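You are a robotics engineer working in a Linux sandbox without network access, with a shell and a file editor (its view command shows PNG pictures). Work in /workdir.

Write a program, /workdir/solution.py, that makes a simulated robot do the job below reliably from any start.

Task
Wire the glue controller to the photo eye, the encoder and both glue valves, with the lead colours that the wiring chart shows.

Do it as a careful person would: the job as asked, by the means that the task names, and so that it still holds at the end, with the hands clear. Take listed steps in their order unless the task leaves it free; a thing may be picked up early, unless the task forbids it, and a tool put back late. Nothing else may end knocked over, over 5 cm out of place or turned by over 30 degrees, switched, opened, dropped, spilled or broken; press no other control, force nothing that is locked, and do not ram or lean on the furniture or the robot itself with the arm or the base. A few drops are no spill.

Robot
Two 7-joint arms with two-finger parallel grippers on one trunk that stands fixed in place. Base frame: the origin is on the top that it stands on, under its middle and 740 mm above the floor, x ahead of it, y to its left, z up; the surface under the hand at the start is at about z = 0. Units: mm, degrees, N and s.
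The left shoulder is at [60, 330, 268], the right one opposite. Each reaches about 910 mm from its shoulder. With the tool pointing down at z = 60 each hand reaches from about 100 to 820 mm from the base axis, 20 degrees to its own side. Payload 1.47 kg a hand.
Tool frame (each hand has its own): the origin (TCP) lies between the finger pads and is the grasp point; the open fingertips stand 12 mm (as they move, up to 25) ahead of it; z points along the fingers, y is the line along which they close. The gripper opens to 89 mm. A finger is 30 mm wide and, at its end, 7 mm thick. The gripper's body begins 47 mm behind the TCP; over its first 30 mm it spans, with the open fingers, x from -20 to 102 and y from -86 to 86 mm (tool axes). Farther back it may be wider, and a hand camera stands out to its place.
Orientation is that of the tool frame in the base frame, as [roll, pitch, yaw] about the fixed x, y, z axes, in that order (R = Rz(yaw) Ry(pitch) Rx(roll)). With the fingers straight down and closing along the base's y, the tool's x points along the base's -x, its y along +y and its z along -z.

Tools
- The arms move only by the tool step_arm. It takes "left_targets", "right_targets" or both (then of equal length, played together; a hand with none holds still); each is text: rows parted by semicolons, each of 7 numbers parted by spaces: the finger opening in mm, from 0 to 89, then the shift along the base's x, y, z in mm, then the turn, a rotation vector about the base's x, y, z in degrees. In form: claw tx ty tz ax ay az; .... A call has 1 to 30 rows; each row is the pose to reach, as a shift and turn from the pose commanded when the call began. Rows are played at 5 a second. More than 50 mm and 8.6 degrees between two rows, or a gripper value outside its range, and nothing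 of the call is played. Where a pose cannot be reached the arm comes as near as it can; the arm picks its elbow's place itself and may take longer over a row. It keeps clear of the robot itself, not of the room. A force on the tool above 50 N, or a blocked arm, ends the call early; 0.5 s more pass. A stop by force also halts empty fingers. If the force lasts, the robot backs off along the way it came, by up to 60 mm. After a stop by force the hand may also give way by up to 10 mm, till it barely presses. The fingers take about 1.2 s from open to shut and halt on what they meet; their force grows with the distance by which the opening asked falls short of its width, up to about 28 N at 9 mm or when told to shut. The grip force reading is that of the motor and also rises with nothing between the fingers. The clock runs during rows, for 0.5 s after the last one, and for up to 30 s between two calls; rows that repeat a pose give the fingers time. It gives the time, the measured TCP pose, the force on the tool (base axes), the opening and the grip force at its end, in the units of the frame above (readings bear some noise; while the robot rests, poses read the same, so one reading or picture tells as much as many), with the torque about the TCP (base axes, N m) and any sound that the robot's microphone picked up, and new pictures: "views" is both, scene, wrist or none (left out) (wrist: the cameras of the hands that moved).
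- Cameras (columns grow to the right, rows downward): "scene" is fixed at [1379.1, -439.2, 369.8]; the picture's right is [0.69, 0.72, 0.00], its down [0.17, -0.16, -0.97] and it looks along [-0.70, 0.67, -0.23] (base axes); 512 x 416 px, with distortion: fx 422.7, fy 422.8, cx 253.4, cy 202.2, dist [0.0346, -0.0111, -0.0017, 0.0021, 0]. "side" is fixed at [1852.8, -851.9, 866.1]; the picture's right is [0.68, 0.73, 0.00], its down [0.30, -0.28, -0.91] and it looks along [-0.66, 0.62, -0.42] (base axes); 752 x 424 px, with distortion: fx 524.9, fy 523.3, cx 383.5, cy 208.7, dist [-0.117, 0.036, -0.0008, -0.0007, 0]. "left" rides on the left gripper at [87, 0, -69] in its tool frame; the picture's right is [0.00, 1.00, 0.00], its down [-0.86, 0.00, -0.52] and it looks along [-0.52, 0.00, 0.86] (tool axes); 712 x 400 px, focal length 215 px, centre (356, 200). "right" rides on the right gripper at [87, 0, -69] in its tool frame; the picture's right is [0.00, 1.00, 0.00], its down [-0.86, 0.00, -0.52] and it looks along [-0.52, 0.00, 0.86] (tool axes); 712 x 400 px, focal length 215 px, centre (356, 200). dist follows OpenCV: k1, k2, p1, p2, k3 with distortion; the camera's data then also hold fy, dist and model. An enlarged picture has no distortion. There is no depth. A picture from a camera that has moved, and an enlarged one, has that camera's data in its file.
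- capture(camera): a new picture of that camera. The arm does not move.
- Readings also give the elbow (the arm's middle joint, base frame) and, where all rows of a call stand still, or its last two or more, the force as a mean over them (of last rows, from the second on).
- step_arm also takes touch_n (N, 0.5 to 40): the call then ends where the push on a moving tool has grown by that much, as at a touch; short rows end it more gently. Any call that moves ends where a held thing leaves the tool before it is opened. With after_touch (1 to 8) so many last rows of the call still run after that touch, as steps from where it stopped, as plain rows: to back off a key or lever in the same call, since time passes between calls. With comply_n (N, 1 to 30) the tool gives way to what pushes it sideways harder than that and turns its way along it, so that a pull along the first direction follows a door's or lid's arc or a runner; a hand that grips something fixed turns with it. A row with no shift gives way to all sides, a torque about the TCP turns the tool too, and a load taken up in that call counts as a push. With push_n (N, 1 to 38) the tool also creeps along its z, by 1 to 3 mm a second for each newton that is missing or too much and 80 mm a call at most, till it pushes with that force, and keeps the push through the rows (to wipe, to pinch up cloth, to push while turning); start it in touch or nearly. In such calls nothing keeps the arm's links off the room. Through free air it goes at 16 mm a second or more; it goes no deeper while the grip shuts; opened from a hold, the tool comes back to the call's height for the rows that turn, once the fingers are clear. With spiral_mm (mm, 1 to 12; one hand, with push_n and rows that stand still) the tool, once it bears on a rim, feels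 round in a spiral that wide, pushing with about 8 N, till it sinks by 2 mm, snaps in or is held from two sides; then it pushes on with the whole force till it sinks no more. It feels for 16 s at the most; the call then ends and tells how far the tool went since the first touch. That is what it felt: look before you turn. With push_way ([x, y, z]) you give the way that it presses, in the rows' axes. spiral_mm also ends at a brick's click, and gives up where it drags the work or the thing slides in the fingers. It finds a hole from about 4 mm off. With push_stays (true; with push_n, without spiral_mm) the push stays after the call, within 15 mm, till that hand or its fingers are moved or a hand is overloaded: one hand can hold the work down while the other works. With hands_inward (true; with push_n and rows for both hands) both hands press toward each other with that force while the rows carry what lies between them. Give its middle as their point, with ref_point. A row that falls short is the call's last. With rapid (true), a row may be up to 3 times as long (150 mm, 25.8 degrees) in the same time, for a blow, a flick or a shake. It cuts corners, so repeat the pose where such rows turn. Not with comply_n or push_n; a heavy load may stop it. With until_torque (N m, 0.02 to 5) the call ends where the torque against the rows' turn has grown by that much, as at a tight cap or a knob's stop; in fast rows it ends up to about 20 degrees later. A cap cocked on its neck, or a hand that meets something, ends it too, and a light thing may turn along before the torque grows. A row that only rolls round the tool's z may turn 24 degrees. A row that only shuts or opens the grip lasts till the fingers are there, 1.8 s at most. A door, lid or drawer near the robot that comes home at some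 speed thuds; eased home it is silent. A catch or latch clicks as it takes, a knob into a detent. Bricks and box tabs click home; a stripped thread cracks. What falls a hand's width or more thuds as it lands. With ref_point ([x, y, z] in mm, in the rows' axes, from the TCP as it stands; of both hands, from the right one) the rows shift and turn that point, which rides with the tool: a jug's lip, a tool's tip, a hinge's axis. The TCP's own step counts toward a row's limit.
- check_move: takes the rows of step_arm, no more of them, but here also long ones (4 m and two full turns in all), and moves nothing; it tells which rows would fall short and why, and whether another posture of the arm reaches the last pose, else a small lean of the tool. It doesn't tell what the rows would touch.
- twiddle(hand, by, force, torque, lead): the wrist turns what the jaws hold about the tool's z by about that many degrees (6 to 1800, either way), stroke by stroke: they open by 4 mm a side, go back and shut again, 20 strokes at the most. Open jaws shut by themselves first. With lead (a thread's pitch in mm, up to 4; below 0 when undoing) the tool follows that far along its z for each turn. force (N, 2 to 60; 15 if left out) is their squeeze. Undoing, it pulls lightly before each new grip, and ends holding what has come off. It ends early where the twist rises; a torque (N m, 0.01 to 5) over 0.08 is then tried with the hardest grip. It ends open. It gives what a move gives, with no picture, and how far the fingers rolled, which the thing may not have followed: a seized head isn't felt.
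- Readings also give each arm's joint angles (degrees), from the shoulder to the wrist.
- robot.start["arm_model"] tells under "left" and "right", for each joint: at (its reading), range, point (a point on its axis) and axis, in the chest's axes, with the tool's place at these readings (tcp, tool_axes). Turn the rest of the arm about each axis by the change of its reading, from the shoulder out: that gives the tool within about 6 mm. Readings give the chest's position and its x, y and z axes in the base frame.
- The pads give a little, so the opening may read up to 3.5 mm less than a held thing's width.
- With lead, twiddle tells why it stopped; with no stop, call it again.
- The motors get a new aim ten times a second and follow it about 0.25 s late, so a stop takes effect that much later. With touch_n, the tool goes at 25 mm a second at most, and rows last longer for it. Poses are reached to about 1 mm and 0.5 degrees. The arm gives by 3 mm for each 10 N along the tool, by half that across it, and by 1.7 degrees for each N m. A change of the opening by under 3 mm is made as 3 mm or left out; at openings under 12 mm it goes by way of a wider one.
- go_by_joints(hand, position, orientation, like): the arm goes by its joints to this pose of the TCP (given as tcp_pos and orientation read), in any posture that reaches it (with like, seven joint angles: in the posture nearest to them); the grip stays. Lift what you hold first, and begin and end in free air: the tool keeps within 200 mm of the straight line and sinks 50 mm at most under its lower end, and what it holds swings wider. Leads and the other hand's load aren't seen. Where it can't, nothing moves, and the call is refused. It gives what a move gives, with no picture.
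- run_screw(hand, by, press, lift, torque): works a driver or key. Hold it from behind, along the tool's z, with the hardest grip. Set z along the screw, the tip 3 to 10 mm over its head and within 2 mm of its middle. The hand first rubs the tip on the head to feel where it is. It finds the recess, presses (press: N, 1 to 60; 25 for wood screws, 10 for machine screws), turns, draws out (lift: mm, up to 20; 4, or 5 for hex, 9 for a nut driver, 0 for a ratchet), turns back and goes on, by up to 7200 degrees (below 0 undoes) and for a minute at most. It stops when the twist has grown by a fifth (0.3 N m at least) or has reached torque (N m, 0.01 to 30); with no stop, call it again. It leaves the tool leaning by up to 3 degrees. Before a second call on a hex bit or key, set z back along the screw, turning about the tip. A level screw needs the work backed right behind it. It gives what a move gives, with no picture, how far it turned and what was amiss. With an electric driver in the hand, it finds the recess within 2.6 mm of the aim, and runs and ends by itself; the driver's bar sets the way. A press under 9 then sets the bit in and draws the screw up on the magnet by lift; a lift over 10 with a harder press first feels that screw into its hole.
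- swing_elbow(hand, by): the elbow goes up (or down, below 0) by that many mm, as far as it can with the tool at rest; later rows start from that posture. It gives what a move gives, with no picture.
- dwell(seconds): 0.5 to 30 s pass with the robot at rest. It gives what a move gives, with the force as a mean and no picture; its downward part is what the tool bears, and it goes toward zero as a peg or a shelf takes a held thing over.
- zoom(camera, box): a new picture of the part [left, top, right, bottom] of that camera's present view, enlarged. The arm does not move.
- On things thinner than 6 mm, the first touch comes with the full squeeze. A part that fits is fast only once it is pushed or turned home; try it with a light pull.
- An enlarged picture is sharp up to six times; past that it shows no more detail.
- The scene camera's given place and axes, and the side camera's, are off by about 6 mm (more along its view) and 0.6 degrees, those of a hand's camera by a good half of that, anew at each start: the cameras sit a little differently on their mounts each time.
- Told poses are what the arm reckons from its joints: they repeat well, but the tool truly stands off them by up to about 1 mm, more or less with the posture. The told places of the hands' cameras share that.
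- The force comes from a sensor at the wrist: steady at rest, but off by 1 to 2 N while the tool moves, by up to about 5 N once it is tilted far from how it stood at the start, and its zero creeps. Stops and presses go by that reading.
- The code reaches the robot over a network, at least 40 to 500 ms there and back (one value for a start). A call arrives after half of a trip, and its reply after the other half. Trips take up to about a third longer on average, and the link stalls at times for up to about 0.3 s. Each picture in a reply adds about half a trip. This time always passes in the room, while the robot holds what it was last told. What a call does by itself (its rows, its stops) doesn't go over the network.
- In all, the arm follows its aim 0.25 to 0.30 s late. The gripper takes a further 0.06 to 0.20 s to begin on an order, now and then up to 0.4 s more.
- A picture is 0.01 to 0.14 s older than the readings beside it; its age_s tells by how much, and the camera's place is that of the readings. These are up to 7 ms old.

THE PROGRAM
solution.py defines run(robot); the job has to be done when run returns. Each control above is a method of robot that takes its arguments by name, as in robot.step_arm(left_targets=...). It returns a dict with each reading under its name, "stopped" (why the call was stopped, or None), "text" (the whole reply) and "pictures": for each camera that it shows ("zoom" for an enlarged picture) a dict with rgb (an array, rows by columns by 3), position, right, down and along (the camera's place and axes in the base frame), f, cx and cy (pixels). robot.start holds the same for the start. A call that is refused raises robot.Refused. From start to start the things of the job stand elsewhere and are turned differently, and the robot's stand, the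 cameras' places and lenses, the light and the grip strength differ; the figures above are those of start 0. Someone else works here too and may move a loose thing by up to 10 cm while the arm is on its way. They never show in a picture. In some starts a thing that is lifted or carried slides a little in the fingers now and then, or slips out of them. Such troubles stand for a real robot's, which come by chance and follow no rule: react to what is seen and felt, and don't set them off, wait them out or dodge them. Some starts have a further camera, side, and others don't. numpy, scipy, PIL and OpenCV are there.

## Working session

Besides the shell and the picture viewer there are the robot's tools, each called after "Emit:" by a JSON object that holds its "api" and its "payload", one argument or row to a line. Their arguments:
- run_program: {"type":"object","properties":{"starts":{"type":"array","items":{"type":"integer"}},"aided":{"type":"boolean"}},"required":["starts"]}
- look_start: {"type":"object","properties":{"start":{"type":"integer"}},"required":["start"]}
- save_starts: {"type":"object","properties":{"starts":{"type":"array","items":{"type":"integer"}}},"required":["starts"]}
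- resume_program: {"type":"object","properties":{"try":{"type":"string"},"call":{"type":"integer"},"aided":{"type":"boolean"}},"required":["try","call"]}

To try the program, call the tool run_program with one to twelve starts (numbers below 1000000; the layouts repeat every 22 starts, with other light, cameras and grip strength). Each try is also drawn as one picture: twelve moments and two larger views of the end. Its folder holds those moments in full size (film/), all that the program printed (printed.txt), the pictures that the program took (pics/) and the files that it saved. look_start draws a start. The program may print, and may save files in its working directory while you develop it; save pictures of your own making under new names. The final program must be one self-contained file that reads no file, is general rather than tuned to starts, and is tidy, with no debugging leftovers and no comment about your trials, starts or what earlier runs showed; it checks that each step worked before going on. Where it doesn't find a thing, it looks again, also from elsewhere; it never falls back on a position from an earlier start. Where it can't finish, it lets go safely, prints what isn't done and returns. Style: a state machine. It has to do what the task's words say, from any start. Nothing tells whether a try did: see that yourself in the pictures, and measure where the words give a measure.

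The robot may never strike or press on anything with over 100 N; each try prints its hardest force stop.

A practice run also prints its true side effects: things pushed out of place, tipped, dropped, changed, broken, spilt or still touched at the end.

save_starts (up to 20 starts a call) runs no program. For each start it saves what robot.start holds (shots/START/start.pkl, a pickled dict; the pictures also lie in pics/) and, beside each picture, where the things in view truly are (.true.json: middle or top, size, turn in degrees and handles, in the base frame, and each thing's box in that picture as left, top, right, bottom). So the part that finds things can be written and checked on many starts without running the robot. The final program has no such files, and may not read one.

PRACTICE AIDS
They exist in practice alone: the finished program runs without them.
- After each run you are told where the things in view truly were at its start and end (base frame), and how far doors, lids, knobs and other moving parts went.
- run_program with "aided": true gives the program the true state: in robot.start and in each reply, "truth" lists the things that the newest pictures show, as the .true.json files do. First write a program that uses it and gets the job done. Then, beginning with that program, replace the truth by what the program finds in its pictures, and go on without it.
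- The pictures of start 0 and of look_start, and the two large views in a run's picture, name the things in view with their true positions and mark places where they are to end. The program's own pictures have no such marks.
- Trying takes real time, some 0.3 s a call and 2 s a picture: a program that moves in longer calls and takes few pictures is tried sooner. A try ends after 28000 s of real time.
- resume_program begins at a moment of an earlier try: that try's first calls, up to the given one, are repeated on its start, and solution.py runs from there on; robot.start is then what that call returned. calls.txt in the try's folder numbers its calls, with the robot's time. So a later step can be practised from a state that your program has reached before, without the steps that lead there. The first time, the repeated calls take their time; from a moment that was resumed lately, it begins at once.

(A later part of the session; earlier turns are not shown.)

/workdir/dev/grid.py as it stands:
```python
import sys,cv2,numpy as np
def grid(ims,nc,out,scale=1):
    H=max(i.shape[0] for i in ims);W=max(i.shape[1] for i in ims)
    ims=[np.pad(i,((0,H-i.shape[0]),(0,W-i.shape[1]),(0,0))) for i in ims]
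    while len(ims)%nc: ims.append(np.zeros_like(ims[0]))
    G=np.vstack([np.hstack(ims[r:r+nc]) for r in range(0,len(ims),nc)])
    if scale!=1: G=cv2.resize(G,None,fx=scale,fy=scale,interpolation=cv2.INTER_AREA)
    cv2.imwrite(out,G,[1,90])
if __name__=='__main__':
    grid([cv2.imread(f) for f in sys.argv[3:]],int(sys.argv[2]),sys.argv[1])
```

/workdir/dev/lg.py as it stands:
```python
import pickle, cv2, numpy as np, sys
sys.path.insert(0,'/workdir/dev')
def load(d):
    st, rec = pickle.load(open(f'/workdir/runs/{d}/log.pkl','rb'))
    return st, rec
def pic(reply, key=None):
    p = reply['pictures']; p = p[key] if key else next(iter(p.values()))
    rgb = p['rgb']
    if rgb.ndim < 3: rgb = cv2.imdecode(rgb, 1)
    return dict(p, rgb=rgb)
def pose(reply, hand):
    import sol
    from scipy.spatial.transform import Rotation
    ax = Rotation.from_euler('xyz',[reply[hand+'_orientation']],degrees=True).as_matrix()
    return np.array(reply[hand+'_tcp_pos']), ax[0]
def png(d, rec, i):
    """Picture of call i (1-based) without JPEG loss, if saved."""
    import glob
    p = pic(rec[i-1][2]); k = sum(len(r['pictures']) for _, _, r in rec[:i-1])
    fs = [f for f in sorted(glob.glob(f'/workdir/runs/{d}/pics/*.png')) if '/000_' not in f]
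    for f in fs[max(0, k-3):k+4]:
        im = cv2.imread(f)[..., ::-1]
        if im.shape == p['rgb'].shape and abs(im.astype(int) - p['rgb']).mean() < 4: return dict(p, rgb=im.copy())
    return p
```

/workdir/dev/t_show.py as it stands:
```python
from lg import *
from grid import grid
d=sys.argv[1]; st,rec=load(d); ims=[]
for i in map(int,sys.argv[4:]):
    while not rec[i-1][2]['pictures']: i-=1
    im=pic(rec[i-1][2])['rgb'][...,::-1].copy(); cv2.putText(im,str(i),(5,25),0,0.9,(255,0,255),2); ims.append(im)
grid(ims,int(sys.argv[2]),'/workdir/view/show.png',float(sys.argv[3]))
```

Emit:
{"api": "run_program", "payload": {
  "starts": [0,1,4,6,7,12,13,15,16,20],
  "aided": true
}}

```text
start 0: the program ran to its end; ended at 386 s after 232 calls; force stops 0; side effects: none; picture: runs/015_start0/film.png
truly, at the start (base frame, mm): yellow lead middle [675.0, -183.0, 3.0]; yellow plug middle [637.0, 0.0, 7.0], turned -145.0 degrees; yellow plug middle [694.0, 3.0, 7.0], turned 1.0 degrees; green lead middle [677.0, 362.0, 3.0]; green plug middle [672.0, 175.0, 7.0], turned -36.0 degrees; green plug middle [728.0, 182.0, 7.0], turned -168.0 degrees; red lead middle [777.0, 458.0, 3.0]; red plug middle [750.0, 273.0, 7.0], turned -177.0 degrees; red plug middle [806.0, 274.0, 7.0], turned -175.0 degrees; blue lead middle [802.0, -94.0, 3.0]; blue plug middle [757.0, 86.0, 7.0], turned 3.0 degrees; blue plug middle [813.0, 92.0, 7.0], turned -47.0 degrees; wiring chart middle [322.0, 21.0, 133.0], turned 101.0 degrees
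truly, at the end (base frame, mm): yellow lead middle [731.0, -37.0, 15.0]; yellow plug middle [570.0, -195.0, 45.0], turned 88.0 degrees; yellow plug middle [569.0, 123.0, 45.0], turned -87.0 degrees; green lead middle [674.0, 405.0, 16.0]; green plug middle [569.0, 231.0, 45.0], turned 95.0 degrees; green plug middle [569.0, 495.0, 45.0], turned 92.0 degrees; red lead middle [664.0, 140.0, 43.0]; red plug middle [569.0, 365.0, 45.0], turned 91.0 degrees; red plug middle [569.0, 69.0, 45.0], turned 87.0 degrees; blue lead middle [707.0, 38.0, 18.0]; blue plug middle [569.0, 177.0, 45.0], turned 85.0 degrees; blue plug middle [569.0, -65.0, 45.0], turned -89.0 degrees
All four leads are plugged in.

start 1: the program ran to its end; ended at 698 s after 493 calls; force stops 5, the hardest at 63 N; side effects: none; picture: runs/015_start1/film.png
truly, at the start (base frame, mm): yellow lead middle [738.0, -140.0, 3.0]; yellow plug middle [667.0, 32.0, 7.0], turned -134.0 degrees; yellow plug middle [722.0, 45.0, 7.0], turned 12.0 degrees; green lead middle [749.0, 439.0, 3.0]; green plug middle [630.0, 295.0, 7.0], turned -34.0 degrees; green plug middle [678.0, 266.0, 7.0], turned 158.0 degrees; red lead middle [609.0, 295.0, 31.0]; red plug middle [648.0, 118.0, 7.0], turned -149.0 degrees; red plug middle [696.0, 146.0, 7.0], turned -149.0 degrees; blue lead middle [824.0, -15.0, 3.0]; blue plug middle [751.0, 156.0, 7.0], turned 12.0 degrees; blue plug middle [805.0, 170.0, 7.0], turned -37.0 degrees; wiring chart middle [288.0, 101.0, 133.0], turned 90.0 degrees
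truly, at the end (base frame, mm): yellow lead middle [728.0, -20.0, 17.0]; yellow plug middle [569.0, -195.0, 45.0], turned -87.0 degrees; yellow plug middle [569.0, 123.0, 45.0], turned -88.0 degrees; green lead middle [615.0, 336.0, 29.0]; green plug middle [570.0, 231.0, 45.0], turned -91.0 degrees; green plug middle [578.0, 495.0, 45.0], turned -91.0 degrees; red lead middle [648.0, 271.0, 32.0]; red plug middle [569.0, 365.0, 45.0], turned -72.0 degrees; red plug middle [569.0, 69.0, 45.0], turned -90.0 degrees; blue lead middle [705.0, 21.0, 19.0]; blue plug middle [569.0, 177.0, 45.0], turned 88.0 degrees; blue plug middle [569.0, -65.0, 45.0], turned -91.0 degrees
Setback: the fingers do not hold the lead as they should (3.6 mm)
Setback: a move was stopped: stopped in row 4 (left hand): the force on the tool passed its limit at 50 N (the readings are from after the stop); the commanded pose is now the measured one
Setback: a move was stopped: stopped in row 4 (left hand): the force on the tool passed its limit at 63 N (the readings are from after the stop); the commanded pose is now the measured one
Setback: a pose is out of reach
Setback: a move was stopped: stopped in row 4 (left hand): the force on the tool passed its limit at 63 N (the readings are from after the stop); the commanded pose is now the measured one
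Setback: the fingers do not hold the lead as they should (0.0 mm)
Setback: the fingers came down on something
Setback: a move was stopped: stopped in row 4 (left hand): the force on the tool passed its limit at 57 N (the readings are from after the stop); the commanded pose is now the measured one
Setback: the plug has slipped in the fingers
Setback: the fingers do not hold the lead as they should (2.8 mm)
Setback: the plug has slipped in the fingers
Setback: a move was stopped: stopped in row 7 (left hand): the held thing left the tool; the commanded pose is now the measured one
Not done: SPEED to ENCODER

start 4: the program ran to its end; ended at 475 s after 266 calls; force stops 1, the hardest at 50 N; side effects: none; picture: runs/015_start4/film.png
truly, at the start (base frame, mm): yellow lead middle [633.0, -45.0, 3.0]; yellow plug middle [638.0, 145.0, 7.0], turned -157.0 degrees; yellow plug middle [687.0, 116.0, 7.0], turned -32.0 degrees; green lead middle [649.0, 472.0, 3.0]; green plug middle [639.0, 292.0, 7.0], turned -175.0 degrees; green plug middle [698.0, 286.0, 7.0], turned -169.0 degrees; red lead middle [712.0, 502.0, 3.0]; red plug middle [768.0, 330.0, 7.0], turned -164.0 degrees; red plug middle [822.0, 347.0, 7.0], turned -149.0 degrees; blue lead middle [794.0, -110.0, 3.0]; blue plug middle [791.0, 76.0, 7.0], turned -10.0 degrees; blue plug middle [847.0, 68.0, 7.0], turned -60.0 degrees; wiring chart middle [295.0, 126.0, 76.0], turned 89.0 degrees
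truly, at the end (base frame, mm): yellow lead middle [697.0, -41.0, 16.0]; yellow plug middle [569.0, 123.0, 45.0], turned -86.0 degrees; yellow plug middle [569.0, -195.0, 45.0], turned -89.0 degrees; green lead middle [656.0, 418.0, 16.0]; green plug middle [569.0, 231.0, 45.0], turned 92.0 degrees; green plug middle [569.0, 495.0, 45.0], turned 93.0 degrees; red lead middle [701.0, 283.0, 18.0]; red plug middle [569.0, 365.0, 45.0], turned -103.0 degrees; red plug middle [570.0, 69.0, 45.0], turned 94.0 degrees; blue lead middle [717.0, 51.0, 17.0]; blue plug middle [569.0, 177.0, 45.0], turned -88.0 degrees; blue plug middle [569.0, -65.0, 45.0], turned 88.0 degrees
All four leads are plugged in.

start 6: the program ran to its end; ended at 469 s after 304 calls; force stops 0; side effects: none; picture: runs/015_start6/film.png
truly, at the start (base frame, mm): yellow lead middle [620.0, -147.0, 3.0]; yellow plug middle [586.0, 40.0, 7.0], turned -144.0 degrees; yellow plug middle [639.0, 21.0, 7.0], turned -21.0 degrees; green lead middle [670.0, 367.0, 4.0]; green plug middle [604.0, 192.0, 7.0], turned 169.0 degrees; green plug middle [659.0, 181.0, 7.0], turned 169.0 degrees; red lead middle [732.0, 481.0, 3.0]; red plug middle [773.0, 301.0, 7.0], turned 0.0 degrees; red plug middle [822.0, 318.0, 7.0], turned -155.0 degrees; blue lead middle [858.0, -120.0, -1.0]; blue plug middle [778.0, 47.0, 7.0], turned 17.0 degrees; blue plug middle [833.0, 65.0, 7.0], turned 17.0 degrees; wiring chart middle [311.0, -11.0, 133.0], turned 88.0 degrees
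truly, at the end (base frame, mm): yellow lead middle [699.0, -33.0, 19.0]; yellow plug middle [569.0, 123.0, 45.0], turned -85.0 degrees; yellow plug middle [569.0, -195.0, 45.0], turned 89.0 degrees; green lead middle [650.0, 429.0, 19.0]; green plug middle [569.0, 495.0, 45.0], turned 91.0 degrees; green plug middle [569.0, 231.0, 45.0], turned 92.0 degrees; red lead middle [733.0, 222.0, 14.0]; red plug middle [569.0, 365.0, 45.0], turned -92.0 degrees; red plug middle [569.0, 69.0, 45.0], turned 96.0 degrees; blue lead middle [736.0, 25.0, 16.0]; blue plug middle [569.0, -65.0, 45.0], turned 90.0 degrees; blue plug middle [569.0, 177.0, 45.0], turned -87.0 degrees
All four leads are plugged in.

start 7: the program ran to its end; ended at 437 s after 253 calls; force stops 0; side effects: none; picture: runs/015_start7/film.png
truly, at the start (base frame, mm): yellow lead middle [641.0, -207.0, 3.0]; yellow plug middle [638.0, -17.0, 7.0], turned -160.0 degrees; yellow plug middle [688.0, -44.0, 7.0], turned -29.0 degrees; green lead middle [744.0, 400.0, 4.0]; green plug middle [635.0, 249.0, 7.0], turned -20.0 degrees; green plug middle [685.0, 224.0, 7.0], turned 54.0 degrees; red lead middle [690.0, 298.0, 3.0]; red plug middle [639.0, 119.0, 7.0], turned 176.0 degrees; red plug middle [695.0, 113.0, 7.0], turned 176.0 degrees; blue lead middle [749.0, -140.0, 3.0]; blue plug middle [781.0, 43.0, 7.0], turned -20.0 degrees; blue plug middle [834.0, 26.0, 7.0], turned -69.0 degrees; wiring chart middle [293.0, -25.0, 133.0], turned 89.0 degrees
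truly, at the end (base frame, mm): yellow lead middle [623.0, -89.0, 14.0]; yellow plug middle [569.0, 123.0, 45.0], turned -88.0 degrees; yellow plug middle [569.0, -195.0, 45.0], turned 88.0 degrees; green lead middle [719.0, 362.0, 17.0]; green plug middle [569.0, 231.0, 45.0], turned -139.0 degrees; green plug middle [569.0, 495.0, 45.0], turned 92.0 degrees; red lead middle [673.0, 252.0, 18.0]; red plug middle [569.0, 69.0, 45.0], turned 92.0 degrees; red plug middle [569.0, 365.0, 45.0], turned 100.0 degrees; blue lead middle [635.0, -11.0, 19.0]; blue plug middle [569.0, 177.0, 45.0], turned -89.0 degrees; blue plug middle [569.0, -65.0, 45.0], turned 88.0 degrees
All four leads are plugged in.

start 12: the program ran to its end; ended at 732 s after 473 calls; force stops 0; side effects: none; picture: runs/015_start12/film.png
truly, at the start (base frame, mm): yellow lead middle [721.0, -109.0, 3.0]; yellow plug middle [674.0, 63.0, 7.0], turned 6.0 degrees; yellow plug middle [716.0, 77.0, 7.0], turned -10.0 degrees; green lead middle [613.0, 481.0, 4.0]; green plug middle [604.0, 293.0, 7.0], turned 13.0 degrees; green plug middle [657.0, 312.0, 7.0], turned -158.0 degrees; red lead middle [701.0, 497.0, 3.0]; red plug middle [741.0, 315.0, 7.0], turned -156.0 degrees; red plug middle [793.0, 335.0, 7.0], turned -154.0 degrees; blue lead middle [774.0, -133.0, 3.0]; blue plug middle [772.0, 53.0, 7.0], turned 174.0 degrees; blue plug middle [830.0, 45.0, 7.0], turned -14.0 degrees; wiring chart middle [297.0, 81.0, 133.0], turned 93.0 degrees
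truly, at the end (base frame, mm): yellow lead middle [729.0, -44.0, 14.0]; yellow plug middle [569.0, -195.0, 45.0], turned 88.0 degrees; yellow plug middle [569.0, 123.0, 45.0], turned -88.0 degrees; green lead middle [706.0, 381.0, 17.0]; green plug middle [569.0, 231.0, 45.0], turned -92.0 degrees; green plug middle [569.0, 495.0, 45.0], turned -94.0 degrees; red lead middle [734.0, 220.0, 15.0]; red plug middle [569.0, 365.0, 45.0], turned 151.0 degrees; red plug middle [569.0, 69.0, 45.0], turned -92.0 degrees; blue lead middle [637.0, -6.0, 20.0]; blue plug middle [569.0, 177.0, 45.0], turned 88.0 degrees; blue plug middle [569.0, -65.0, 45.0], turned 87.0 degrees
All four leads are plugged in.

start 13: the program ran to its end; ended at 530 s after 296 calls; force stops 1, the hardest at 62 N; side effects: none; picture: runs/015_start13/film.png
truly, at the start (base frame, mm): yellow lead middle [654.0, -85.0, 3.0]; yellow plug middle [672.0, 104.0, 7.0], turned -164.0 degrees; yellow plug middle [720.0, 73.0, 7.0], turned -34.0 degrees; green lead middle [632.0, 438.0, 3.0]; green plug middle [640.0, 252.0, 7.0], turned -32.0 degrees; green plug middle [695.0, 263.0, 7.0], turned -164.0 degrees; red lead middle [746.0, 393.0, 3.0]; red plug middle [754.0, 207.0, 7.0], turned -166.0 degrees; red plug middle [809.0, 218.0, 7.0], turned -164.0 degrees; blue lead middle [831.0, -90.0, 3.0]; blue plug middle [791.0, 91.0, 7.0], turned 2.0 degrees; blue plug middle [846.0, 95.0, 7.0], turned -48.0 degrees; wiring chart middle [328.0, 28.0, 133.0], turned 100.0 degrees
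truly, at the end (base frame, mm): yellow lead middle [695.0, -45.0, 17.0]; yellow plug middle [569.0, 123.0, 45.0], turned 88.0 degrees; yellow plug middle [569.0, -195.0, 45.0], turned -86.0 degrees; green lead middle [643.0, 427.0, 16.0]; green plug middle [569.0, 231.0, 45.0], turned 94.0 degrees; green plug middle [569.0, 495.0, 45.0], turned 92.0 degrees; red lead middle [734.0, 220.0, 15.0]; red plug middle [569.0, 365.0, 45.0], turned 92.0 degrees; red plug middle [569.0, 69.0, 45.0], turned 92.0 degrees; blue lead middle [741.0, 53.0, 16.0]; blue plug middle [569.0, -65.0, 45.0], turned -89.0 degrees; blue plug middle [569.0, 177.0, 45.0], turned -89.0 degrees
Setback: a move was stopped: stopped in row 3 (left hand): the force on the tool passed its limit at 62 N (the readings are from after the stop); the commanded pose is now the measured one
Setback: the pin did not find the socket
All four leads are plugged in.

start 15: the program ran to its end; ended at 579 s after 329 calls; force stops 0; side effects: none; picture: runs/015_start15/film.png
truly, at the start (base frame, mm): yellow lead middle [674.0, -74.0, 3.0]; yellow plug middle [605.0, 99.0, 7.0], turned -135.0 degrees; yellow plug middle [660.0, 112.0, 7.0], turned 11.0 degrees; green lead middle [673.0, 483.0, 3.0]; green plug middle [575.0, 316.0, 7.0], turned -32.0 degrees; green plug middle [630.0, 311.0, 7.0], turned -16.0 degrees; red lead middle [689.0, 322.0, 3.0]; red plug middle [719.0, 139.0, 7.0], turned -159.0 degrees; red plug middle [773.0, 156.0, 7.0], turned -153.0 degrees; blue lead middle [831.0, -168.0, 3.0]; blue plug middle [762.0, 5.0, 7.0], turned 11.0 degrees; blue plug middle [816.0, 17.0, 7.0], turned -64.0 degrees; wiring chart middle [274.0, -26.0, 133.0], turned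 89.0 degrees
truly, at the end (base frame, mm): yellow lead middle [696.0, -30.0, 17.0]; yellow plug middle [569.0, 123.0, 45.0], turned -87.0 degrees; yellow plug middle [569.0, -195.0, 45.0], turned -39.0 degrees; green lead middle [724.0, 382.0, 15.0]; green plug middle [569.0, 495.0, 45.0], turned -92.0 degrees; green plug middle [569.0, 231.0, 45.0], turned 90.0 degrees; red lead middle [645.0, 259.0, 20.0]; red plug middle [569.0, 69.0, 45.0], turned 91.0 degrees; red plug middle [569.0, 365.0, 45.0], turned 91.0 degrees; blue lead middle [741.0, 51.0, 16.0]; blue plug middle [569.0, -65.0, 45.0], turned 86.0 degrees; blue plug middle [569.0, 177.0, 45.0], turned -89.0 degrees
Setback: the cord is no longer where it was
Setback: the fingers came down on something
Setback: the fingers came down on something
All four leads are plugged in.

start 16: the program ran to its end; ended at 398 s after 228 calls; force stops 0; side effects: none; picture: runs/015_start16/film.png
truly, at the start (base frame, mm): yellow lead middle [597.0, -56.0, 28.0]; yellow plug middle [614.0, 116.0, 7.0], turned -36.0 degrees; yellow plug middle [668.0, 99.0, 7.0], turned -19.0 degrees; green lead middle [647.0, 498.0, 3.0]; green plug middle [649.0, 312.0, 7.0], turned -34.0 degrees; green plug middle [704.0, 321.0, 7.0], turned -165.0 degrees; red lead middle [750.0, 454.0, 3.0]; red plug middle [771.0, 270.0, 7.0], turned -162.0 degrees; red plug middle [825.0, 284.0, 7.0], turned -160.0 degrees; blue lead middle [740.0, -67.0, 3.0]; blue plug middle [775.0, 115.0, 7.0], turned -22.0 degrees; blue plug middle [828.0, 97.0, 7.0], turned -71.0 degrees; wiring chart middle [305.0, 78.0, 133.0], turned 95.0 degrees
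truly, at the end (base frame, mm): yellow lead middle [694.0, 1.0, 25.0]; yellow plug middle [569.0, 123.0, 45.0], turned 90.0 degrees; yellow plug middle [569.0, -195.0, 45.0], turned -89.0 degrees; green lead middle [636.0, 422.0, 16.0]; green plug middle [569.0, 231.0, 45.0], turned 165.0 degrees; green plug middle [569.0, 495.0, 45.0], turned 93.0 degrees; red lead middle [735.0, 220.0, 16.0]; red plug middle [569.0, 365.0, 45.0], turned 110.0 degrees; red plug middle [569.0, 69.0, 45.0], turned 92.0 degrees; blue lead middle [776.0, 31.0, 10.0]; blue plug middle [586.0, 177.0, 44.0], turned -84.0 degrees; blue plug middle [829.0, 114.0, 7.0], turned 38.0 degrees
Setback: the pin did not find the socket
Setback: the blue cord cannot be gripped
Setback: the blue cord cannot be gripped
Setback: the blue cord cannot be gripped
Setback: the blue cord cannot be gripped
Setback: the blue cord cannot be gripped
Setback: the blue cord cannot be gripped
Setback: the blue cord cannot be gripped
Setback: the blue cord cannot be gripped
Not done: GLUE 2 to VALVE B

start 20: the program ran to its end; ended at 433 s after 281 calls; force stops 0; side effects: none; picture: runs/015_start20/film.png
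truly, at the start (base frame, mm): yellow lead middle [577.0, -192.0, 30.0]; yellow plug middle [614.0, -18.0, 7.0], turned -43.0 degrees; yellow plug middle [660.0, -50.0, 7.0], turned -37.0 degrees; green lead middle [699.0, 301.0, 3.0]; green plug middle [673.0, 116.0, 7.0], turned -43.0 degrees; green plug middle [729.0, 117.0, 7.0], turned -174.0 degrees; red lead middle [743.0, 526.0, 3.0]; red plug middle [764.0, 342.0, 7.0], turned -162.0 degrees; red plug middle [818.0, 356.0, 7.0], turned -160.0 degrees; blue lead middle [747.0, -191.0, 3.0]; blue plug middle [783.0, -9.0, 7.0], turned -22.0 degrees; blue plug middle [835.0, -28.0, 7.0], turned -72.0 degrees; wiring chart middle [302.0, -20.0, 133.0], turned 84.0 degrees
truly, at the end (base frame, mm): yellow lead middle [679.0, -55.0, 16.0]; yellow plug middle [569.0, 123.0, 45.0], turned -90.0 degrees; yellow plug middle [569.0, -195.0, 45.0], turned 88.0 degrees; green lead middle [713.0, 364.0, 16.0]; green plug middle [569.0, 231.0, 45.0], turned -92.0 degrees; green plug middle [569.0, 495.0, 45.0], turned -91.0 degrees; red lead middle [735.0, 218.0, 17.0]; red plug middle [569.0, 365.0, 45.0], turned 93.0 degrees; red plug middle [569.0, 69.0, 45.0], turned 91.0 degrees; blue lead middle [741.0, 50.0, 17.0]; blue plug middle [569.0, -65.0, 45.0], turned 88.0 degrees; blue plug middle [569.0, 177.0, 45.0], turned 87.0 degrees
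Setback: a move was stopped: stopped in row 4 (right hand): the arm was blocked; the commanded pose is now the measured one
All four leads are plugged in.
```

```bash
cd /workdir; f(){ grep -v "chart\|bench\|mount\|GLUE 1': " runs/015_start$1/notes.txt | cut -c1-${2:-170}; }; f 1 | sed -n 14,100p
```

```text
[64]   closed False 0.3 [-0.7  0.   2.2] [1.4 0.8 2.6] 13.7 [ 0.4 -0.2 -0.2] 
[67]   stand-off [-1.1  3.2] [ 0.7 -0.9] 0.76
[69]   felt False 19.3 [ 3.1 -0.4 -0.8]
[70]   push True -1.8 [26.4 -0.2 -0.8] [-1.6  0.8  1.3  0.5  4.5 -1. ]
[75]   done TRIGGER 106.9
[78] loose 2 g(684,276,-122|1.8) g(636,303,-119|1.5) r(695,154,-59|1.8) r(646,126,-58|1.7) b(806,161,105|1.7) b(753,147,104|1.7)
[80] pick left green [635.7 304.1   7. ] -120 SPEED True (10, 0, False, 14.0) 4.5
[84]   closed False 2.1 [ 0.  -0.1  0.4] [-0.2  0.   0. ] 13.7 [ 0.6 -0.5  1. ] 
[87]   stand-off [-0.1  0. ] [ 1.4 -0.9] 0.78
[89]   felt True 30.1 [ 0.1  0.4 -0.1]
[90] STOPPED stopped in row 4 (left hand): it sank and bears again, or is held from two sides; the commanded pose is now the measured one
[90]   spiral 14.4 [ 1.5 -0.3 -0.4] stopped in row 4 (left hand): it sank and bears again, or is held from two sides; the commanded pose is now the measured one [-1.  -0.
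[91]   push True -3.1 [26.9  0.  -1.8] [-3.5  0.2  1.4 -0.1  8.7 -0.9]
[96]   done SPEED 142.3
[99] loose 2 g(688,268,-158|1.4) r(604,96,-89|1.8) r(637,73,-91|1.7) b(807,161,105|1.7) b(753,147,105|1.7)
[101] pick left green [686.3 268.    7. ] -155 ENCODER True (4, -8, False, 14.0) 4.4
[106] STOPPED stopped in row 1 (left hand): the force on the tool passed its limit at 50 N (the readings are from after the stop); the commanded pose is now the measured 
[106]   closed False 0.8 [0.1 0.2 0.6] [0.2 0.  0.4] 3.6 [0.9 1.  0.8] 
[106] PRINT Setback: the fingers do not hold the lead as they should (3.6 mm)
[111] loose 2 g(666,244,-152|1.7) r(604,96,-88|1.8) r(633,92,-70|1.8) b(806,161,105|1.8) b(753,147,105|1.7)
[113] pick left green [667.8 245.8   7. ] -150 ENCODER True (4, 0, False, 14.0) 4.8
[118]   closed False 0.1 [-0.5 -0.4  1.6] [-0.3 -0.3  1.6] 14.0 [-0.3  0.1 -0.3] DRAW
[121]   stand-off [ 0.3 -1. ] [-0.4 -0.5] 0.85
[123]   felt False 18.7 [ 3.2 -0.2 -0.4]
[124]   push False -8.2 [35.2  4.2 -9.3] [-1.8  0.   8.4  0.2  4.3  0.3]
[125]   push False -8.4 [35.2  0.9 -2.6] [-1.7  0.   8.3 -0.1  4.2  0.2]
[128]   proud None
[129] STOPPED stopped in row 4 (left hand): the force on the tool passed its limit at 50 N (the readings are from after the stop); the commanded pose is now the measured 
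[129] PRINT Setback: a move was stopped: stopped in row 4 (left hand): the force on the tool passed its limit at 50 N (the readings are from after the stop); the commande
[136] loose 2 g(576,508,179|1.8) r(640,372,-50|1.8) r(584,134,-96|1.5) b(807,161,105|1.7) b(753,147,105|1.7)
[138] tow left [710. 419.   2.] 128 149 [757. 302.  34. -53.   0.   0.]
[143]   closed True 1.3 [-0.3  0.   2.2] [-0.5 -0.2  2.6] 2.8 [ 0.3 -0.3  0.8] 
[147] STOPPED stopped in row 4 (left hand): the force on the tool passed its limit at 63 N (the readings are from after the stop); the commanded pose is now the measured 
[147] PRINT Setback: a move was stopped: stopped in row 4 (left hand): the force on the tool passed its limit at 63 N (the readings are from after the stop); the commande
[157] loose 2 g(577,508,179|1.8) r(641,370,-51|1.8) r(583,135,-96|1.6) b(806,161,105|1.7) b(753,146,106|1.7)
[159] tow left [721. 394.   2.] 120 170 [757. 262.  34. -58.   0.   0.]
[164]   closed False 1.2 [-1.8  0.1  4.5] [-0.6 -0.1  3.6] 2.5 [0.2 0.4 0.7] 
[167] PRINT Setback: a pose is out of reach
[176] loose 2 g(577,507,179|1.8) r(641,370,-51|1.8) r(583,134,-96|1.5) b(807,161,104|1.8) b(753,147,104|1.7)
[179] tow left [736. 373.   2.] 142 194 [757. 222.  34. -61.   0.   0.]
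[184]   closed False 1.3 [-0.9  0.2  2.8] [ 0.3 -0.3  1.7] 2.5 [ 0.5 -0.1  0.8] 
[188] STOPPED stopped in row 4 (left hand): the force on the tool passed its limit at 63 N (the readings are from after the stop); the commanded pose is now the measured 
[188] PRINT Setback: a move was stopped: stopped in row 4 (left hand): the force on the tool passed its limit at 63 N (the readings are from after the stop); the commande
[197] loose 2 g(576,507,179|1.8) r(641,370,-50|1.8) r(583,135,-93|1.5) b(807,161,105|1.7) b(753,147,105|1.7)
[199] tow left [652. 467.   2.] 135 66 [717. 402.  34. -42.   0.   0.]
[204]   closed False 1.4 [-0.2  0.2  2.7] [0.  0.1 1.4] 0.0 [0.6 0.6 0.4] 
[204] PRINT Setback: the fingers do not hold the lead as they should (0.0 mm)
[209] loose 2 g(577,508,179|1.8) r(644,376,-49|1.8) r(586,146,-101|1.6) b(807,161,104|1.8) b(753,147,105|1.7)
[211] tow left [623. 488.   2.] 142 31 [697. 482.  34. -15.   0.   0.]
[214] PRINT Setback: the fingers came down on something
[219] loose 2 g(577,508,177|1.8) r(642,376,-45|1.8) r(584,148,-98|1.6) b(807,161,104|1.7) b(753,147,105|1.7)
[221] tow left [736. 328.   2.] 52 236 [757. 202.  34. -63.   0.   0.]
[226]   closed False 1.3 [-1.3  0.1  4.1] [-0.8  0.2  3.8] 3.1 [ 0.7 -0.1  0.8] 
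[239] loose 2 g(577,508,179|1.8) r(642,376,-45|1.8) r(584,148,-97|1.6) b(806,161,104|1.7) b(752,147,107|1.7)
[242] tow left [723. 352.   2.] 142 201 [757. 202.  34. -63.   0.   0.]
[247]   closed False 1.4 [-1.9  0.   4.3] [-0.4 -1.4  2.8] 2.5 [-0.5  0.5  0.7] 
[251] STOPPED stopped in row 4 (left hand): the force on the tool passed its limit at 57 N (the readings are from after the stop); the commanded pose is now the measured 
[251] PRINT Setback: a move was stopped: stopped in row 4 (left hand): the force on the tool passed its limit at 57 N (the readings are from after the stop); the commande
[260] loose 2 r(642,376,-45|1.8) r(584,149,-101|1.7) b(806,161,105|1.8) b(752,147,107|1.7)
[262] tow left [607. 277.   2.] -112 106 [737. 342.  34.  49.   0.   0.]
[268]   closed False 1.4 [-2.5 -0.2  4.8] [-1.4  0.   4.3] 3.1 [0.2 0.9 1.1] 
[278] loose 2 r(693,442,-1|1.8) r(620,216,-147|1.8) b(807,161,104|1.8) b(752,147,108|1.8)
[280] pick left red [620.6 216.6   7. ] -145 VALVE A True (10, 0, False, 14.0) 4.0
[286]   closed False -0.1 [0.2 2.1 5. ] [-0.2  2.8  5.5] 13.7 [-0.4 -0.5 -0.1] 
[291]   stand-off [ 9.5 32. ] [-4.  -6.3] 0.28
[291] PRINT Setback: the plug has slipped in the fingers
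[297] loose 2 r(687,432,-7|1.9) r(657,323,-164|1.5) b(807,161,104|1.7) b(753,147,106|1.7)
[299] pick left red [657.5 323.5   7. ] -158 VALVE A True (4, 0, False, 14.0) 4.9
[304]   closed False 1.0 [ 0.1 -0.4  1.8] [-1.1 -2.4  2.1] 13.7 [ 0.  -0.7  0.9] 
[305] PRINT Setback: the fingers do not hold the lead as they should (2.8 mm)
[309] loose 2 r(692,435,-6|1.8) r(666,301,-137|1.4) b(806,161,105|1.7) b(752,147,107|1.7)
[311] pick left red [671.1 307.5   7. ] -137 VALVE A True (4, -8, False, 14.0) 4.5
[313] pick left red [669.8 306.4   7. ] -137 VALVE A True (4, 8, False, 14.0) 3.1
[315] pick left red [669.6 306.7   7. ] -137 VALVE A True (4, -8, False, 14.0) 4.9
[321]   closed False 2.5 [ 0.1 -0.9  2.6] [-0.1  0.5  4.3] 12.9 [0.2 1.4 3.8] 
[324]   stand-off [12.5 32. ] [-0.7 -0.5] 0.81
[324] PRINT Setback: the plug has slipped in the fingers
[332] loose 2 r(692,434,-5|1.8) r(631,364,174|1.7) b(806,161,105|1.7) b(752,146,108|1.7)
[334] pick left red [628.7 363.3   7. ] 173 GLUE 1 True (4, 0, False, 14.0) 4.8
[339]   closed False 1.9 [-0.1 -0.2  0.3] [-0.3 -0.3  0.3] 13.7 [0.3 0.  1. ] 
[341] STOPPED stopped in row 7 (left hand): the held thing left the tool; the commanded pose is now the measured one
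[341] PRINT Setback: a move was stopped: stopped in row 7 (left hand): the held thing left the tool; the commanded pose is now the measured one
[345] loose 2 r(678,405,-28|1.7) r(629,213,-138|1.7) b(753,147,109|1.7) b(807,161,105|1.7)
[348] pick left red [628.7 213.2   7. ] -137 VALVE A True (7, -8, False, 14.0) 4.2
[353]   closed False 1.1 [ 0.3 -0.1  2.2] [0.  0.8 1.1] 14.0 [-1.   0.2  0.2] 
[356]   stand-off [-0.5  0.2] [-0.4 -0.2] 0.86
[358]   felt False 19.7 [ 5.9 -0.7 -1.8]
```

View /workdir/runs/015_start1/film.png

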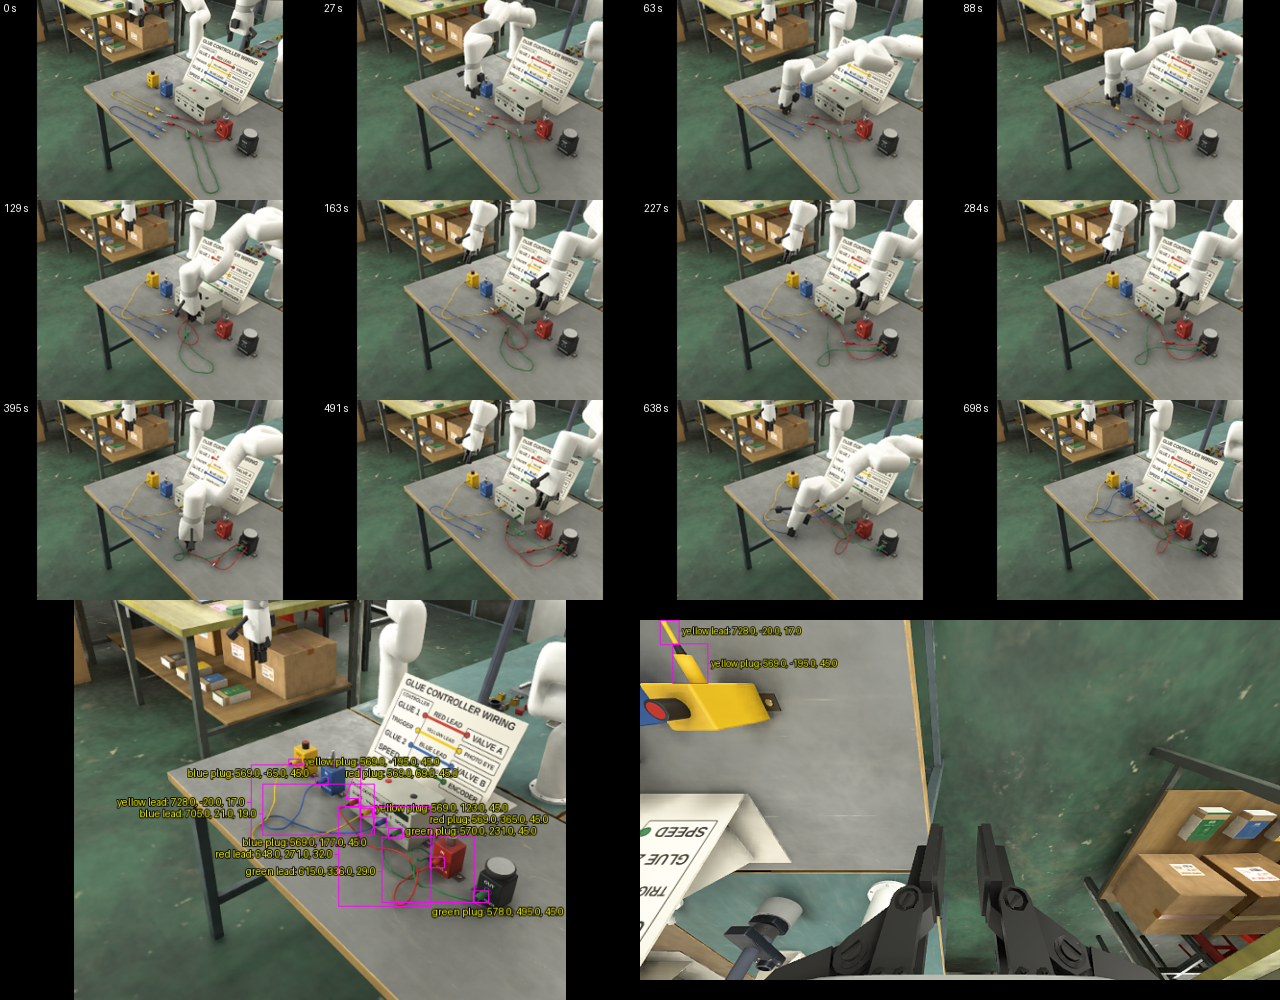

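```bash
cd /workdir; python3 dev/t_show.py 015_start1 3 0.66 80 87 101 113 121 128 280 291 299 315 324 334
```

```text
(no output)
```

View /workdir/view/show.png

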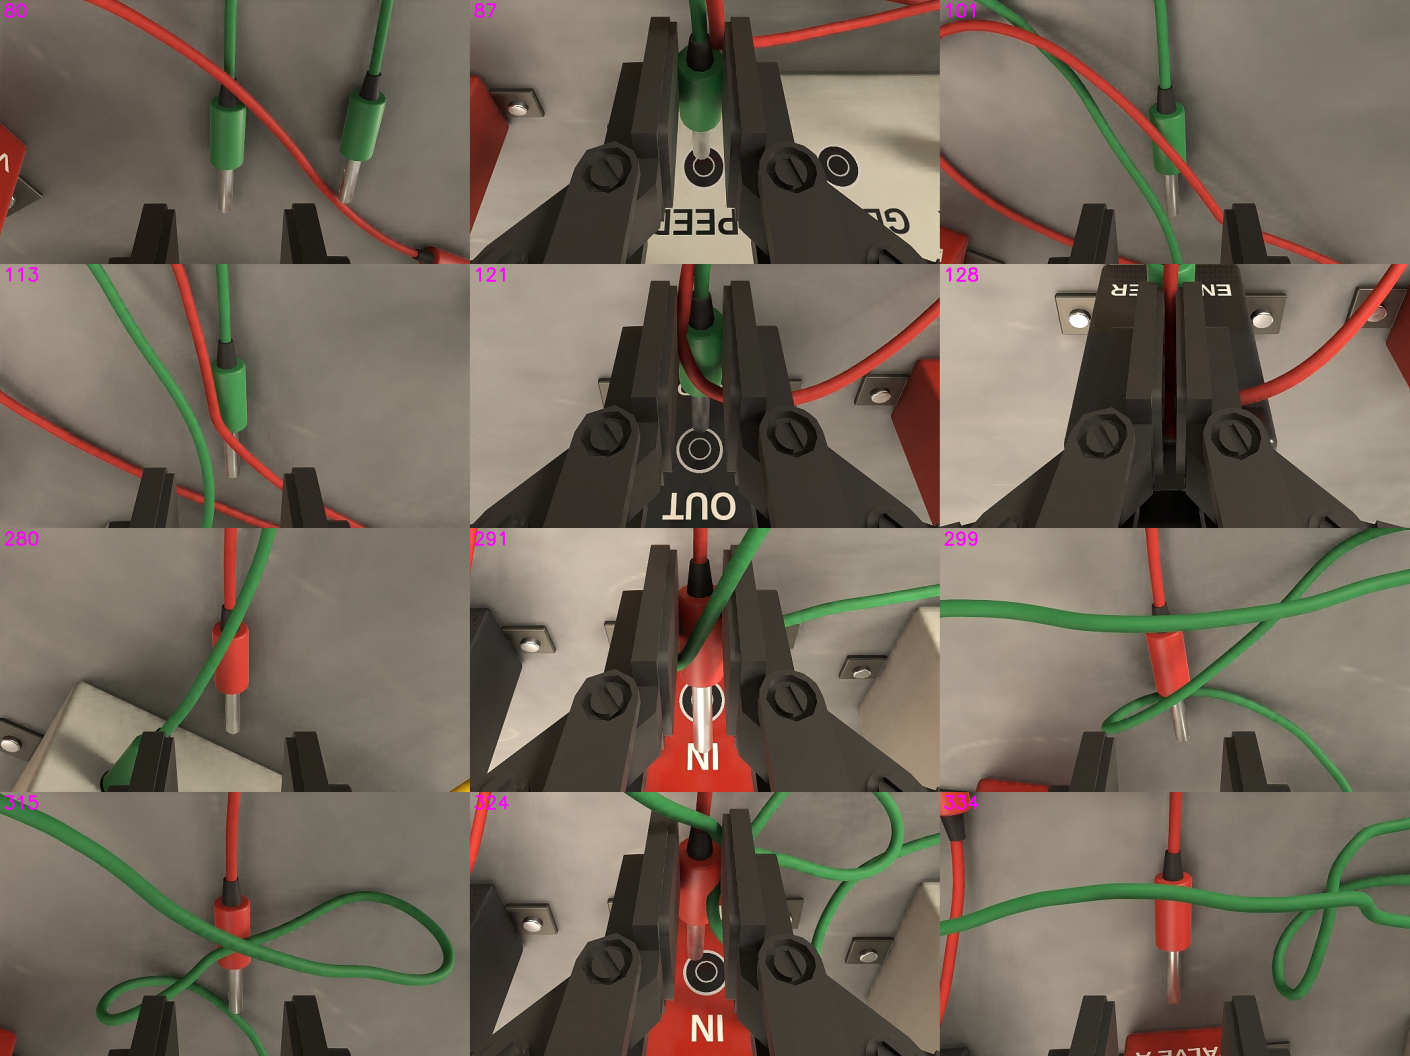

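```bash
cd /workdir; f(){ grep -v "chart\|bench\|mount\|GLUE 1': " runs/015_start$1/notes.txt | cut -c1-${2:-150}; }; echo 16; f 16 | grep -A22 "loose . b(" | head -24; echo 13; f 13 | grep -B7 -A9 "STOPPED\|Setback" | head -42; echo 4; f 4 | grep -B4 -A4 "passed its"; echo 20; f 20 | grep -B3 -A3 "blocked" | head -9
```

```text
16
[167] loose 2 b(776,105,70|1.7) b(829,86,69|1.7)
[169] pick left blue [772.6 105.    7. ] 72 GLUE 2 True (4, -8, False, 14.0) 1.2
[175]   closed False 2.0 [-0.1 -0.8 -0.3] [-0.1 -0.1 -0.3] 13.7 [0.7 0.7 3.1] 
[178]   stand-off [-2.7 -0.8] [0.  0.9] 0.9
[180]   felt True 30.5 [-0.6 -0.3 -0.2]
[181] STOPPED stopped in row 4 (left hand): the held thing left the tool; the commanded pose is now the measured one
[181]   spiral 13.7 [-1.1 -0.6  0.5] stopped in row 4 (left hand): the held thing left the tool; the commanded pose is now the measured one [-0.3  0.1
[182]   push False -8.5 [31.6 -0.7 -4.4] [-1.5  0.9  7.6  0.6  3.5 -1.1]
[183]   push False -8.5 [31.9  0.8 -0.9] [-1.5  0.9  7.6  0.5  3.5 -1.1]
[186]   proud None
[188] PRINT Setback: the pin did not find the socket
[193] loose 2 b(586,208,179|1.8) b(588,150,-180|1.8)
[193] PRINT Setback: the blue cord cannot be gripped
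[196] loose 2 b(586,208,179|1.8) b(588,149,-177|1.8)
[196] PRINT Setback: the blue cord cannot be gripped
[199] loose 2 b(588,150,-180|1.8) b(586,208,179|1.7)
[199] PRINT Setback: the blue cord cannot be gripped
[202] loose 2 b(586,208,179|1.8) b(588,150,-180|1.8)
[202] PRINT Setback: the blue cord cannot be gripped
[205] loose 2 b(588,149,-179|1.8) b(586,208,179|1.8)
[205] PRINT Setback: the blue cord cannot be gripped
[208] loose 2 b(588,150,-180|1.8) b(586,208,179|1.7)
[208] PRINT Setback: the blue cord cannot be gripped
[211] loose 2 b(588,150,-180|1.8) b(586,209,179|1.8)
13
[68]   push True -3.2 [28.4  1.6 -7.3] [-1.5  0.2  0.6 -0.2  4.3  0.5]
[73]   done PHOTO EYE 127.6
[76] loose 2 g(693,272,-80|1.8) g(638,261,-79|1.8) r(752,215,-79|1.8) r(807,226,-78|1.8) b(792,83,95|1.8) b(848,87,95|1.8)
[78] pick left green [638.3 264.    7. ] -78 SPEED True (4, 0, False, 14.0) 0.4
[83]   closed False 0.1 [ 0.2 -0.1  0.2] [0.  0.  0.2] 14.0 [-0.2  0.   0.3] 
[86]   stand-off [-2.9 -0.5] [ 1.9 -0.5] 0.86
[88]   felt True 22.9 [-0.2  1.5 -0.8]
[89] STOPPED stopped in row 4 (left hand): it sank and bears again, or is held from two sides; the commanded pose is now the measured one
[89]   spiral 17.5 [ 1.   0.5 -0.4] stopped in row 4 (left hand): it sank and bears again, or is held from two sides; the commanded pose is now the me
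[90]   push True 0.5 [15.5  1.3  4.1] [-2.4  0.   1.9 -0.1  6.9  0.5]
[95]   done SPEED 167.8
[98] loose 2 g(697,264,-100|1.8) r(807,226,-79|1.8) r(752,216,-79|1.8) b(847,87,94|1.8) b(792,83,95|1.8)
[100] pick left green [697.5 265.9   7. ] -100 ENCODER True (4, 0, False, 14.0) 0.4
[105]   closed False 1.5 [0.2 0.  0.2] [-0.1 -0.1  0.3] 14.0 [ 0.3 -0.5  0.5] 
[108]   stand-off [-1.3  3. ] [1.1 0.9] 0.84
[110]   felt True 30.0 [ 0.  -0.2  0. ]
[111] STOPPED stopped in row 4 (left hand): it sank and bears again, or is held from two sides; the commanded pose is now the measured one
[111]   spiral 13.2 [ 0.7  0.4 -0.2] stopped in row 4 (left hand): it sank and bears again, or is held from two sides; the commanded pose is now the m
[112]   push True -3.4 [28.6 -0.6 -2.8] [-2.4 -0.3  1.  -0.1  6.5  0.8]
[116] STOPPED stopped in row 3 (left hand): the force on the tool passed its limit at 62 N (the readings are from after the stop); the commanded pose 
[116] PRINT Setback: a move was stopped: stopped in row 3 (left hand): the force on the tool passed its limit at 62 N (the readings are from after the
[121] loose 2 r(806,226,-80|1.8) r(752,215,-80|1.8) b(791,83,94|1.8) b(847,87,94|1.8)
[123] pick left red [752.4 219.    7. ] -78 VALVE A True (4, 0, False, 14.0) 0.4
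[128]   closed False 0.4 [ 0.  -0.1  0.4] [-0.1 -0.2  0.2] 13.5 [ 0.5  0.4 -0.7] 
[131]   stand-off [-2.7  0.2] [1.9 0. ] 0.86
[133]   felt False 19.7 [ 3.3 -1.5 -1.2]
[134]   push True -2.0 [28.4 -0.7 -3.3] [-1.6  0.   1.9 -0.2  4.7  0.2]
[139]   done VALVE A 252.7
[142] loose 2 r(802,241,-81|1.8) b(847,87,94|1.8) b(792,83,95|1.8)
[144] pick left red [803.  245.5   7. ] -80 GLUE 1 True (10, 4, False, 14.0) 1.1
[151]   closed False 0.3 [ 0.  -0.8  0.3] [ 0.  -0.5  0.5] 13.5 [ 0.1 -0.2 -0.8] 
[154]   stand-off [-3.8  0. ] [ 3.3 -0.2] 0.85
[156]   felt True 35.2 [0.9 0.2 0.1]
[157] STOPPED stopped in row 4 (left hand): it sank and bears again, or is held from two sides; the commanded pose is now the measured one
[157]   spiral 28.8 [ 0.3 -0.4  0.2] stopped in row 4 (left hand): it sank and bears again, or is held from two sides; the commanded pose is now the m
[158] PRINT Setback: the pin did not find the socket
[165] loose 2 r(803,240,-82|1.8) b(847,87,94|1.8) b(791,83,95|1.8)
[167] pick left red [803.5 243.5   7. ] -81 GLUE 1 True (4, 12, False, 14.0) 1.6
[174]   closed False 0.2 [-0.8  0.2  2. ] [-0.3 -0.1  0.6] 14.0 [-0.5 -0.4 -1.1] 
[177]   stand-off [-2.5  0.5] [1.9 0. ] 0.88
[179]   felt False 19.2 [3.1 0.6 0.6]
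[180]   push True -0.8 [27.9 -0.9 -1.2] [-1.7  0.6  1.3  0.4  4.6 -0.9]
4
[153] pick left red [816.3 357.9   7. ] -61 GLUE 1 True (10, 4, False, 14.0) 1.1
[160]   closed False 1.8 [ 0.  -0.9 -0.2] [-0.1 -0.9  0. ] 13.7 [-0.1  1.1  0.5] 
[163]   stand-off [-2.6 -1. ] [ 2.1 -0.2] 0.83
[165]   felt False 19.2 [ 2.9 -1.6 -0.6]
[166] STOPPED stopped in row 8 (left hand): the force on the tool passed its limit at 50 N (the readings are from after the stop); the commanded pose 
[166]   push True -2.1 [-1.1 -0.5  3.3] [-0.7 -0.8  8.3  0.3  1.9 -0.2]
[169]   done GLUE 1 307.3
[172] loose 2 b(847,57,83|1.7) b(792,65,81|1.7)
[174] pick left blue [789.5  64.6   7. ] 83 GLUE 2 False (-8, -12, False, 14.0) 5.1
20
[53] loose 2 y(552,-129,115|1.2) g(676,130,-88|1.8) g(732,130,-90|1.8) r(819,365,-73|1.9) r(765,350,-73|1.8) b(783,-17,71|1.8) b(836,-36,69|1.8)
[55] tow right [ 632. -198.    2.] -188 96 [ 758. -218.   34.  -19.    0.    0.]
[60]   closed False 0.8 [-0.6 -0.2  2.5] [0.2 0.1 0.8] 3.3 [ 0.9 -0.1  0.1] 
[61] STOPPED stopped in row 4 (right hand): the arm was blocked; the commanded pose is now the measured one
[61] PRINT Setback: a move was stopped: stopped in row 4 (right hand): the arm was blocked; the commanded pose is now the measured one
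[70] loose 2 y(552,-128,118|1.2) g(733,121,-90|1.8) g(676,121,-88|1.8) r(819,365,-74|1.8) r(765,350,-76|1.8) b(835,-36,71|1.8) b(783,-16,72|1.8)
[72] tow right [ 585. -248.    2.] 105 103 [ 758. -258.   34.  -29.    0.    0.]
[77]   closed True 1.2 [-0.8 -0.9  2.6] [-0.3  0.7  2.7] 2.7 [0.2 0.1 0.7] 
```

```bash
cd /workdir; for s in 0 1 4 6 7 12 13 15 16 20; do echo -n "$s: "; grep -h "inspect\|  press" runs/015_start$s/notes.txt | awk '{ if ($2=="press") printf "PRESS(%s %s) ", $3,$4; else printf "%s ", substr($NF,1,4)}'; grep -h "  push" runs/015_start$s/notes.txt | awk '{printf "%s", substr($3,1,1)}'; echo -n " spirals $(grep -c '  spiral' runs/015_start$s/notes.txt) "; tail -1 runs/015_start$s/notes.txt; done; cat runs/015_start*/notes.txt | grep "stand-off" | sed 's/[][]/ /g' | awk '{n++; a+=$3; b+=$4; c+=$5; a2+=$3*$3; if($4>3||$4<-3) big++} END{print n,a/n,sqrt(a2/n-(a/n)^2),b/n,c/n,big}'; cat runs/015_start*/notes.txt | grep "felt" | sed 's/[][]/ /g' | awk '{printf "%s%s/%s ", substr($3,1,1),$4,$5}'
```

```text
0: 2.00 1.60 2.40 1.60 1.60 1.60 3.60 1.60 TFTTTTTTT spirals 0 [232] real 1246
1: 9.20 PRESS(5.9 True) 1.20 16.4 PRESS(5.9 True) 2.80 2.40 3.20 3.20 1.20 3.20 3.20 2.40 TTTFFFFFFTT spirals 2 [493] real 2777
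4: 2.00 1.60 1.60 2.00 2.40 2.00 2.80 1.60 TTTTTTTT spirals 2 [266] real 1433
6: 3.60 2.00 4.00 4.00 4.00 1.60 2.40 1.20 TTTTTTTT spirals 2 [304] real 1553
7: 2.40 3.60 2.80 0.80 4.40 4.40 4.40 2.00 FTTTTTTTFT spirals 2 [253] real 1371
12: 15.6 PRESS(5.9 True) 1.60 2.80 1.20 1.60 2.40 3.20 3.20 3.20 2.40 TTTTFFTTT spirals 2 [473] real 2617
13: 12.4 PRESS(6.0 True) 3.20 2.00 2.40 3.60 2.40 3.60 3.20 2.80 TTTTTTTFF spirals 4 [296] real 1596
15: 3.20 2.80 2.40 3.20 1.20 3.60 2.40 3.20 TTTTTTTT spirals 2 [329] real 1798
16: 1.60 1.60 2.00 2.80 1.20 1.60 TTTTTTFF spirals 1 [228] real 1133
20: 0.80 1.20 2.40 1.60 2.00 1.60 1.60 1.20 TTTTTTTT spirals 0 [281] real 1414
85 -1.35647 2.40438 0.911765 0.561176 7
T21.8/1.6 T21.4/0.5 F19.7/2.9 F21.2/4.7 F19.7/2.9 T21.3/0.6 F19.4/2.3 F21.2/6.9 T20.9/0.7 F19.3/3.1 T30.1/0.1 F18.7/3.2 F19.7/5.9 T22.7/0.7 F19.7/4. T21.6/0.1 T22.4/-1.2 T21.1/0.1 F21.0/5.8 F20.0/4.1 F20.6/5.5 F19.7/3.3 F19.9/2.7 T22.1/0.3 F20.1/5.3 T21.0/0.9 T22.9/-0.2 T30.0/0. F19.7/3.3 T35.2/0.9 F19.2/3.1 F19.2/3.6 T22.4/-0.4 F19.7/3.3 T21.4/0.3 T21.6/-1. F18.6/2.6 T22.2/0.3 T21.9/0.4 F20.5/5.8 T22.2/0.4 T20.7/-2.6 T20.9/0.6 F20.1/3.6 F19.8/3.3 F19.5/2.4 F20.7/5.2 T30.5/-0.6 F20.2/6.1 F19.3/2.3 F20.6/4.1 F18.3/0.7 F20.0/5.1 F19.5/2.9 F20.1/4.3 F19.0/2.4 F20.0/2.6 F19.9/5. T30.3/-0.2 T30.8/0.3 F19.8/4. F19.2/2.9 F18.5/3.6 F17.5/2.3 F20.6/5.3 F20.2/5.4 T22.0/0.4 T20.8/2.2 F19.4/4.3 T22.3/1.7 F20.3/3.4 T21.5/2.1 T21.4/-4.2 F21.1/5.6 T21.8/-2.4 F20.8/4.9 T32.7/0. F20.2/4.8 T22.2/-3.3 T21.5/1.1 
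```

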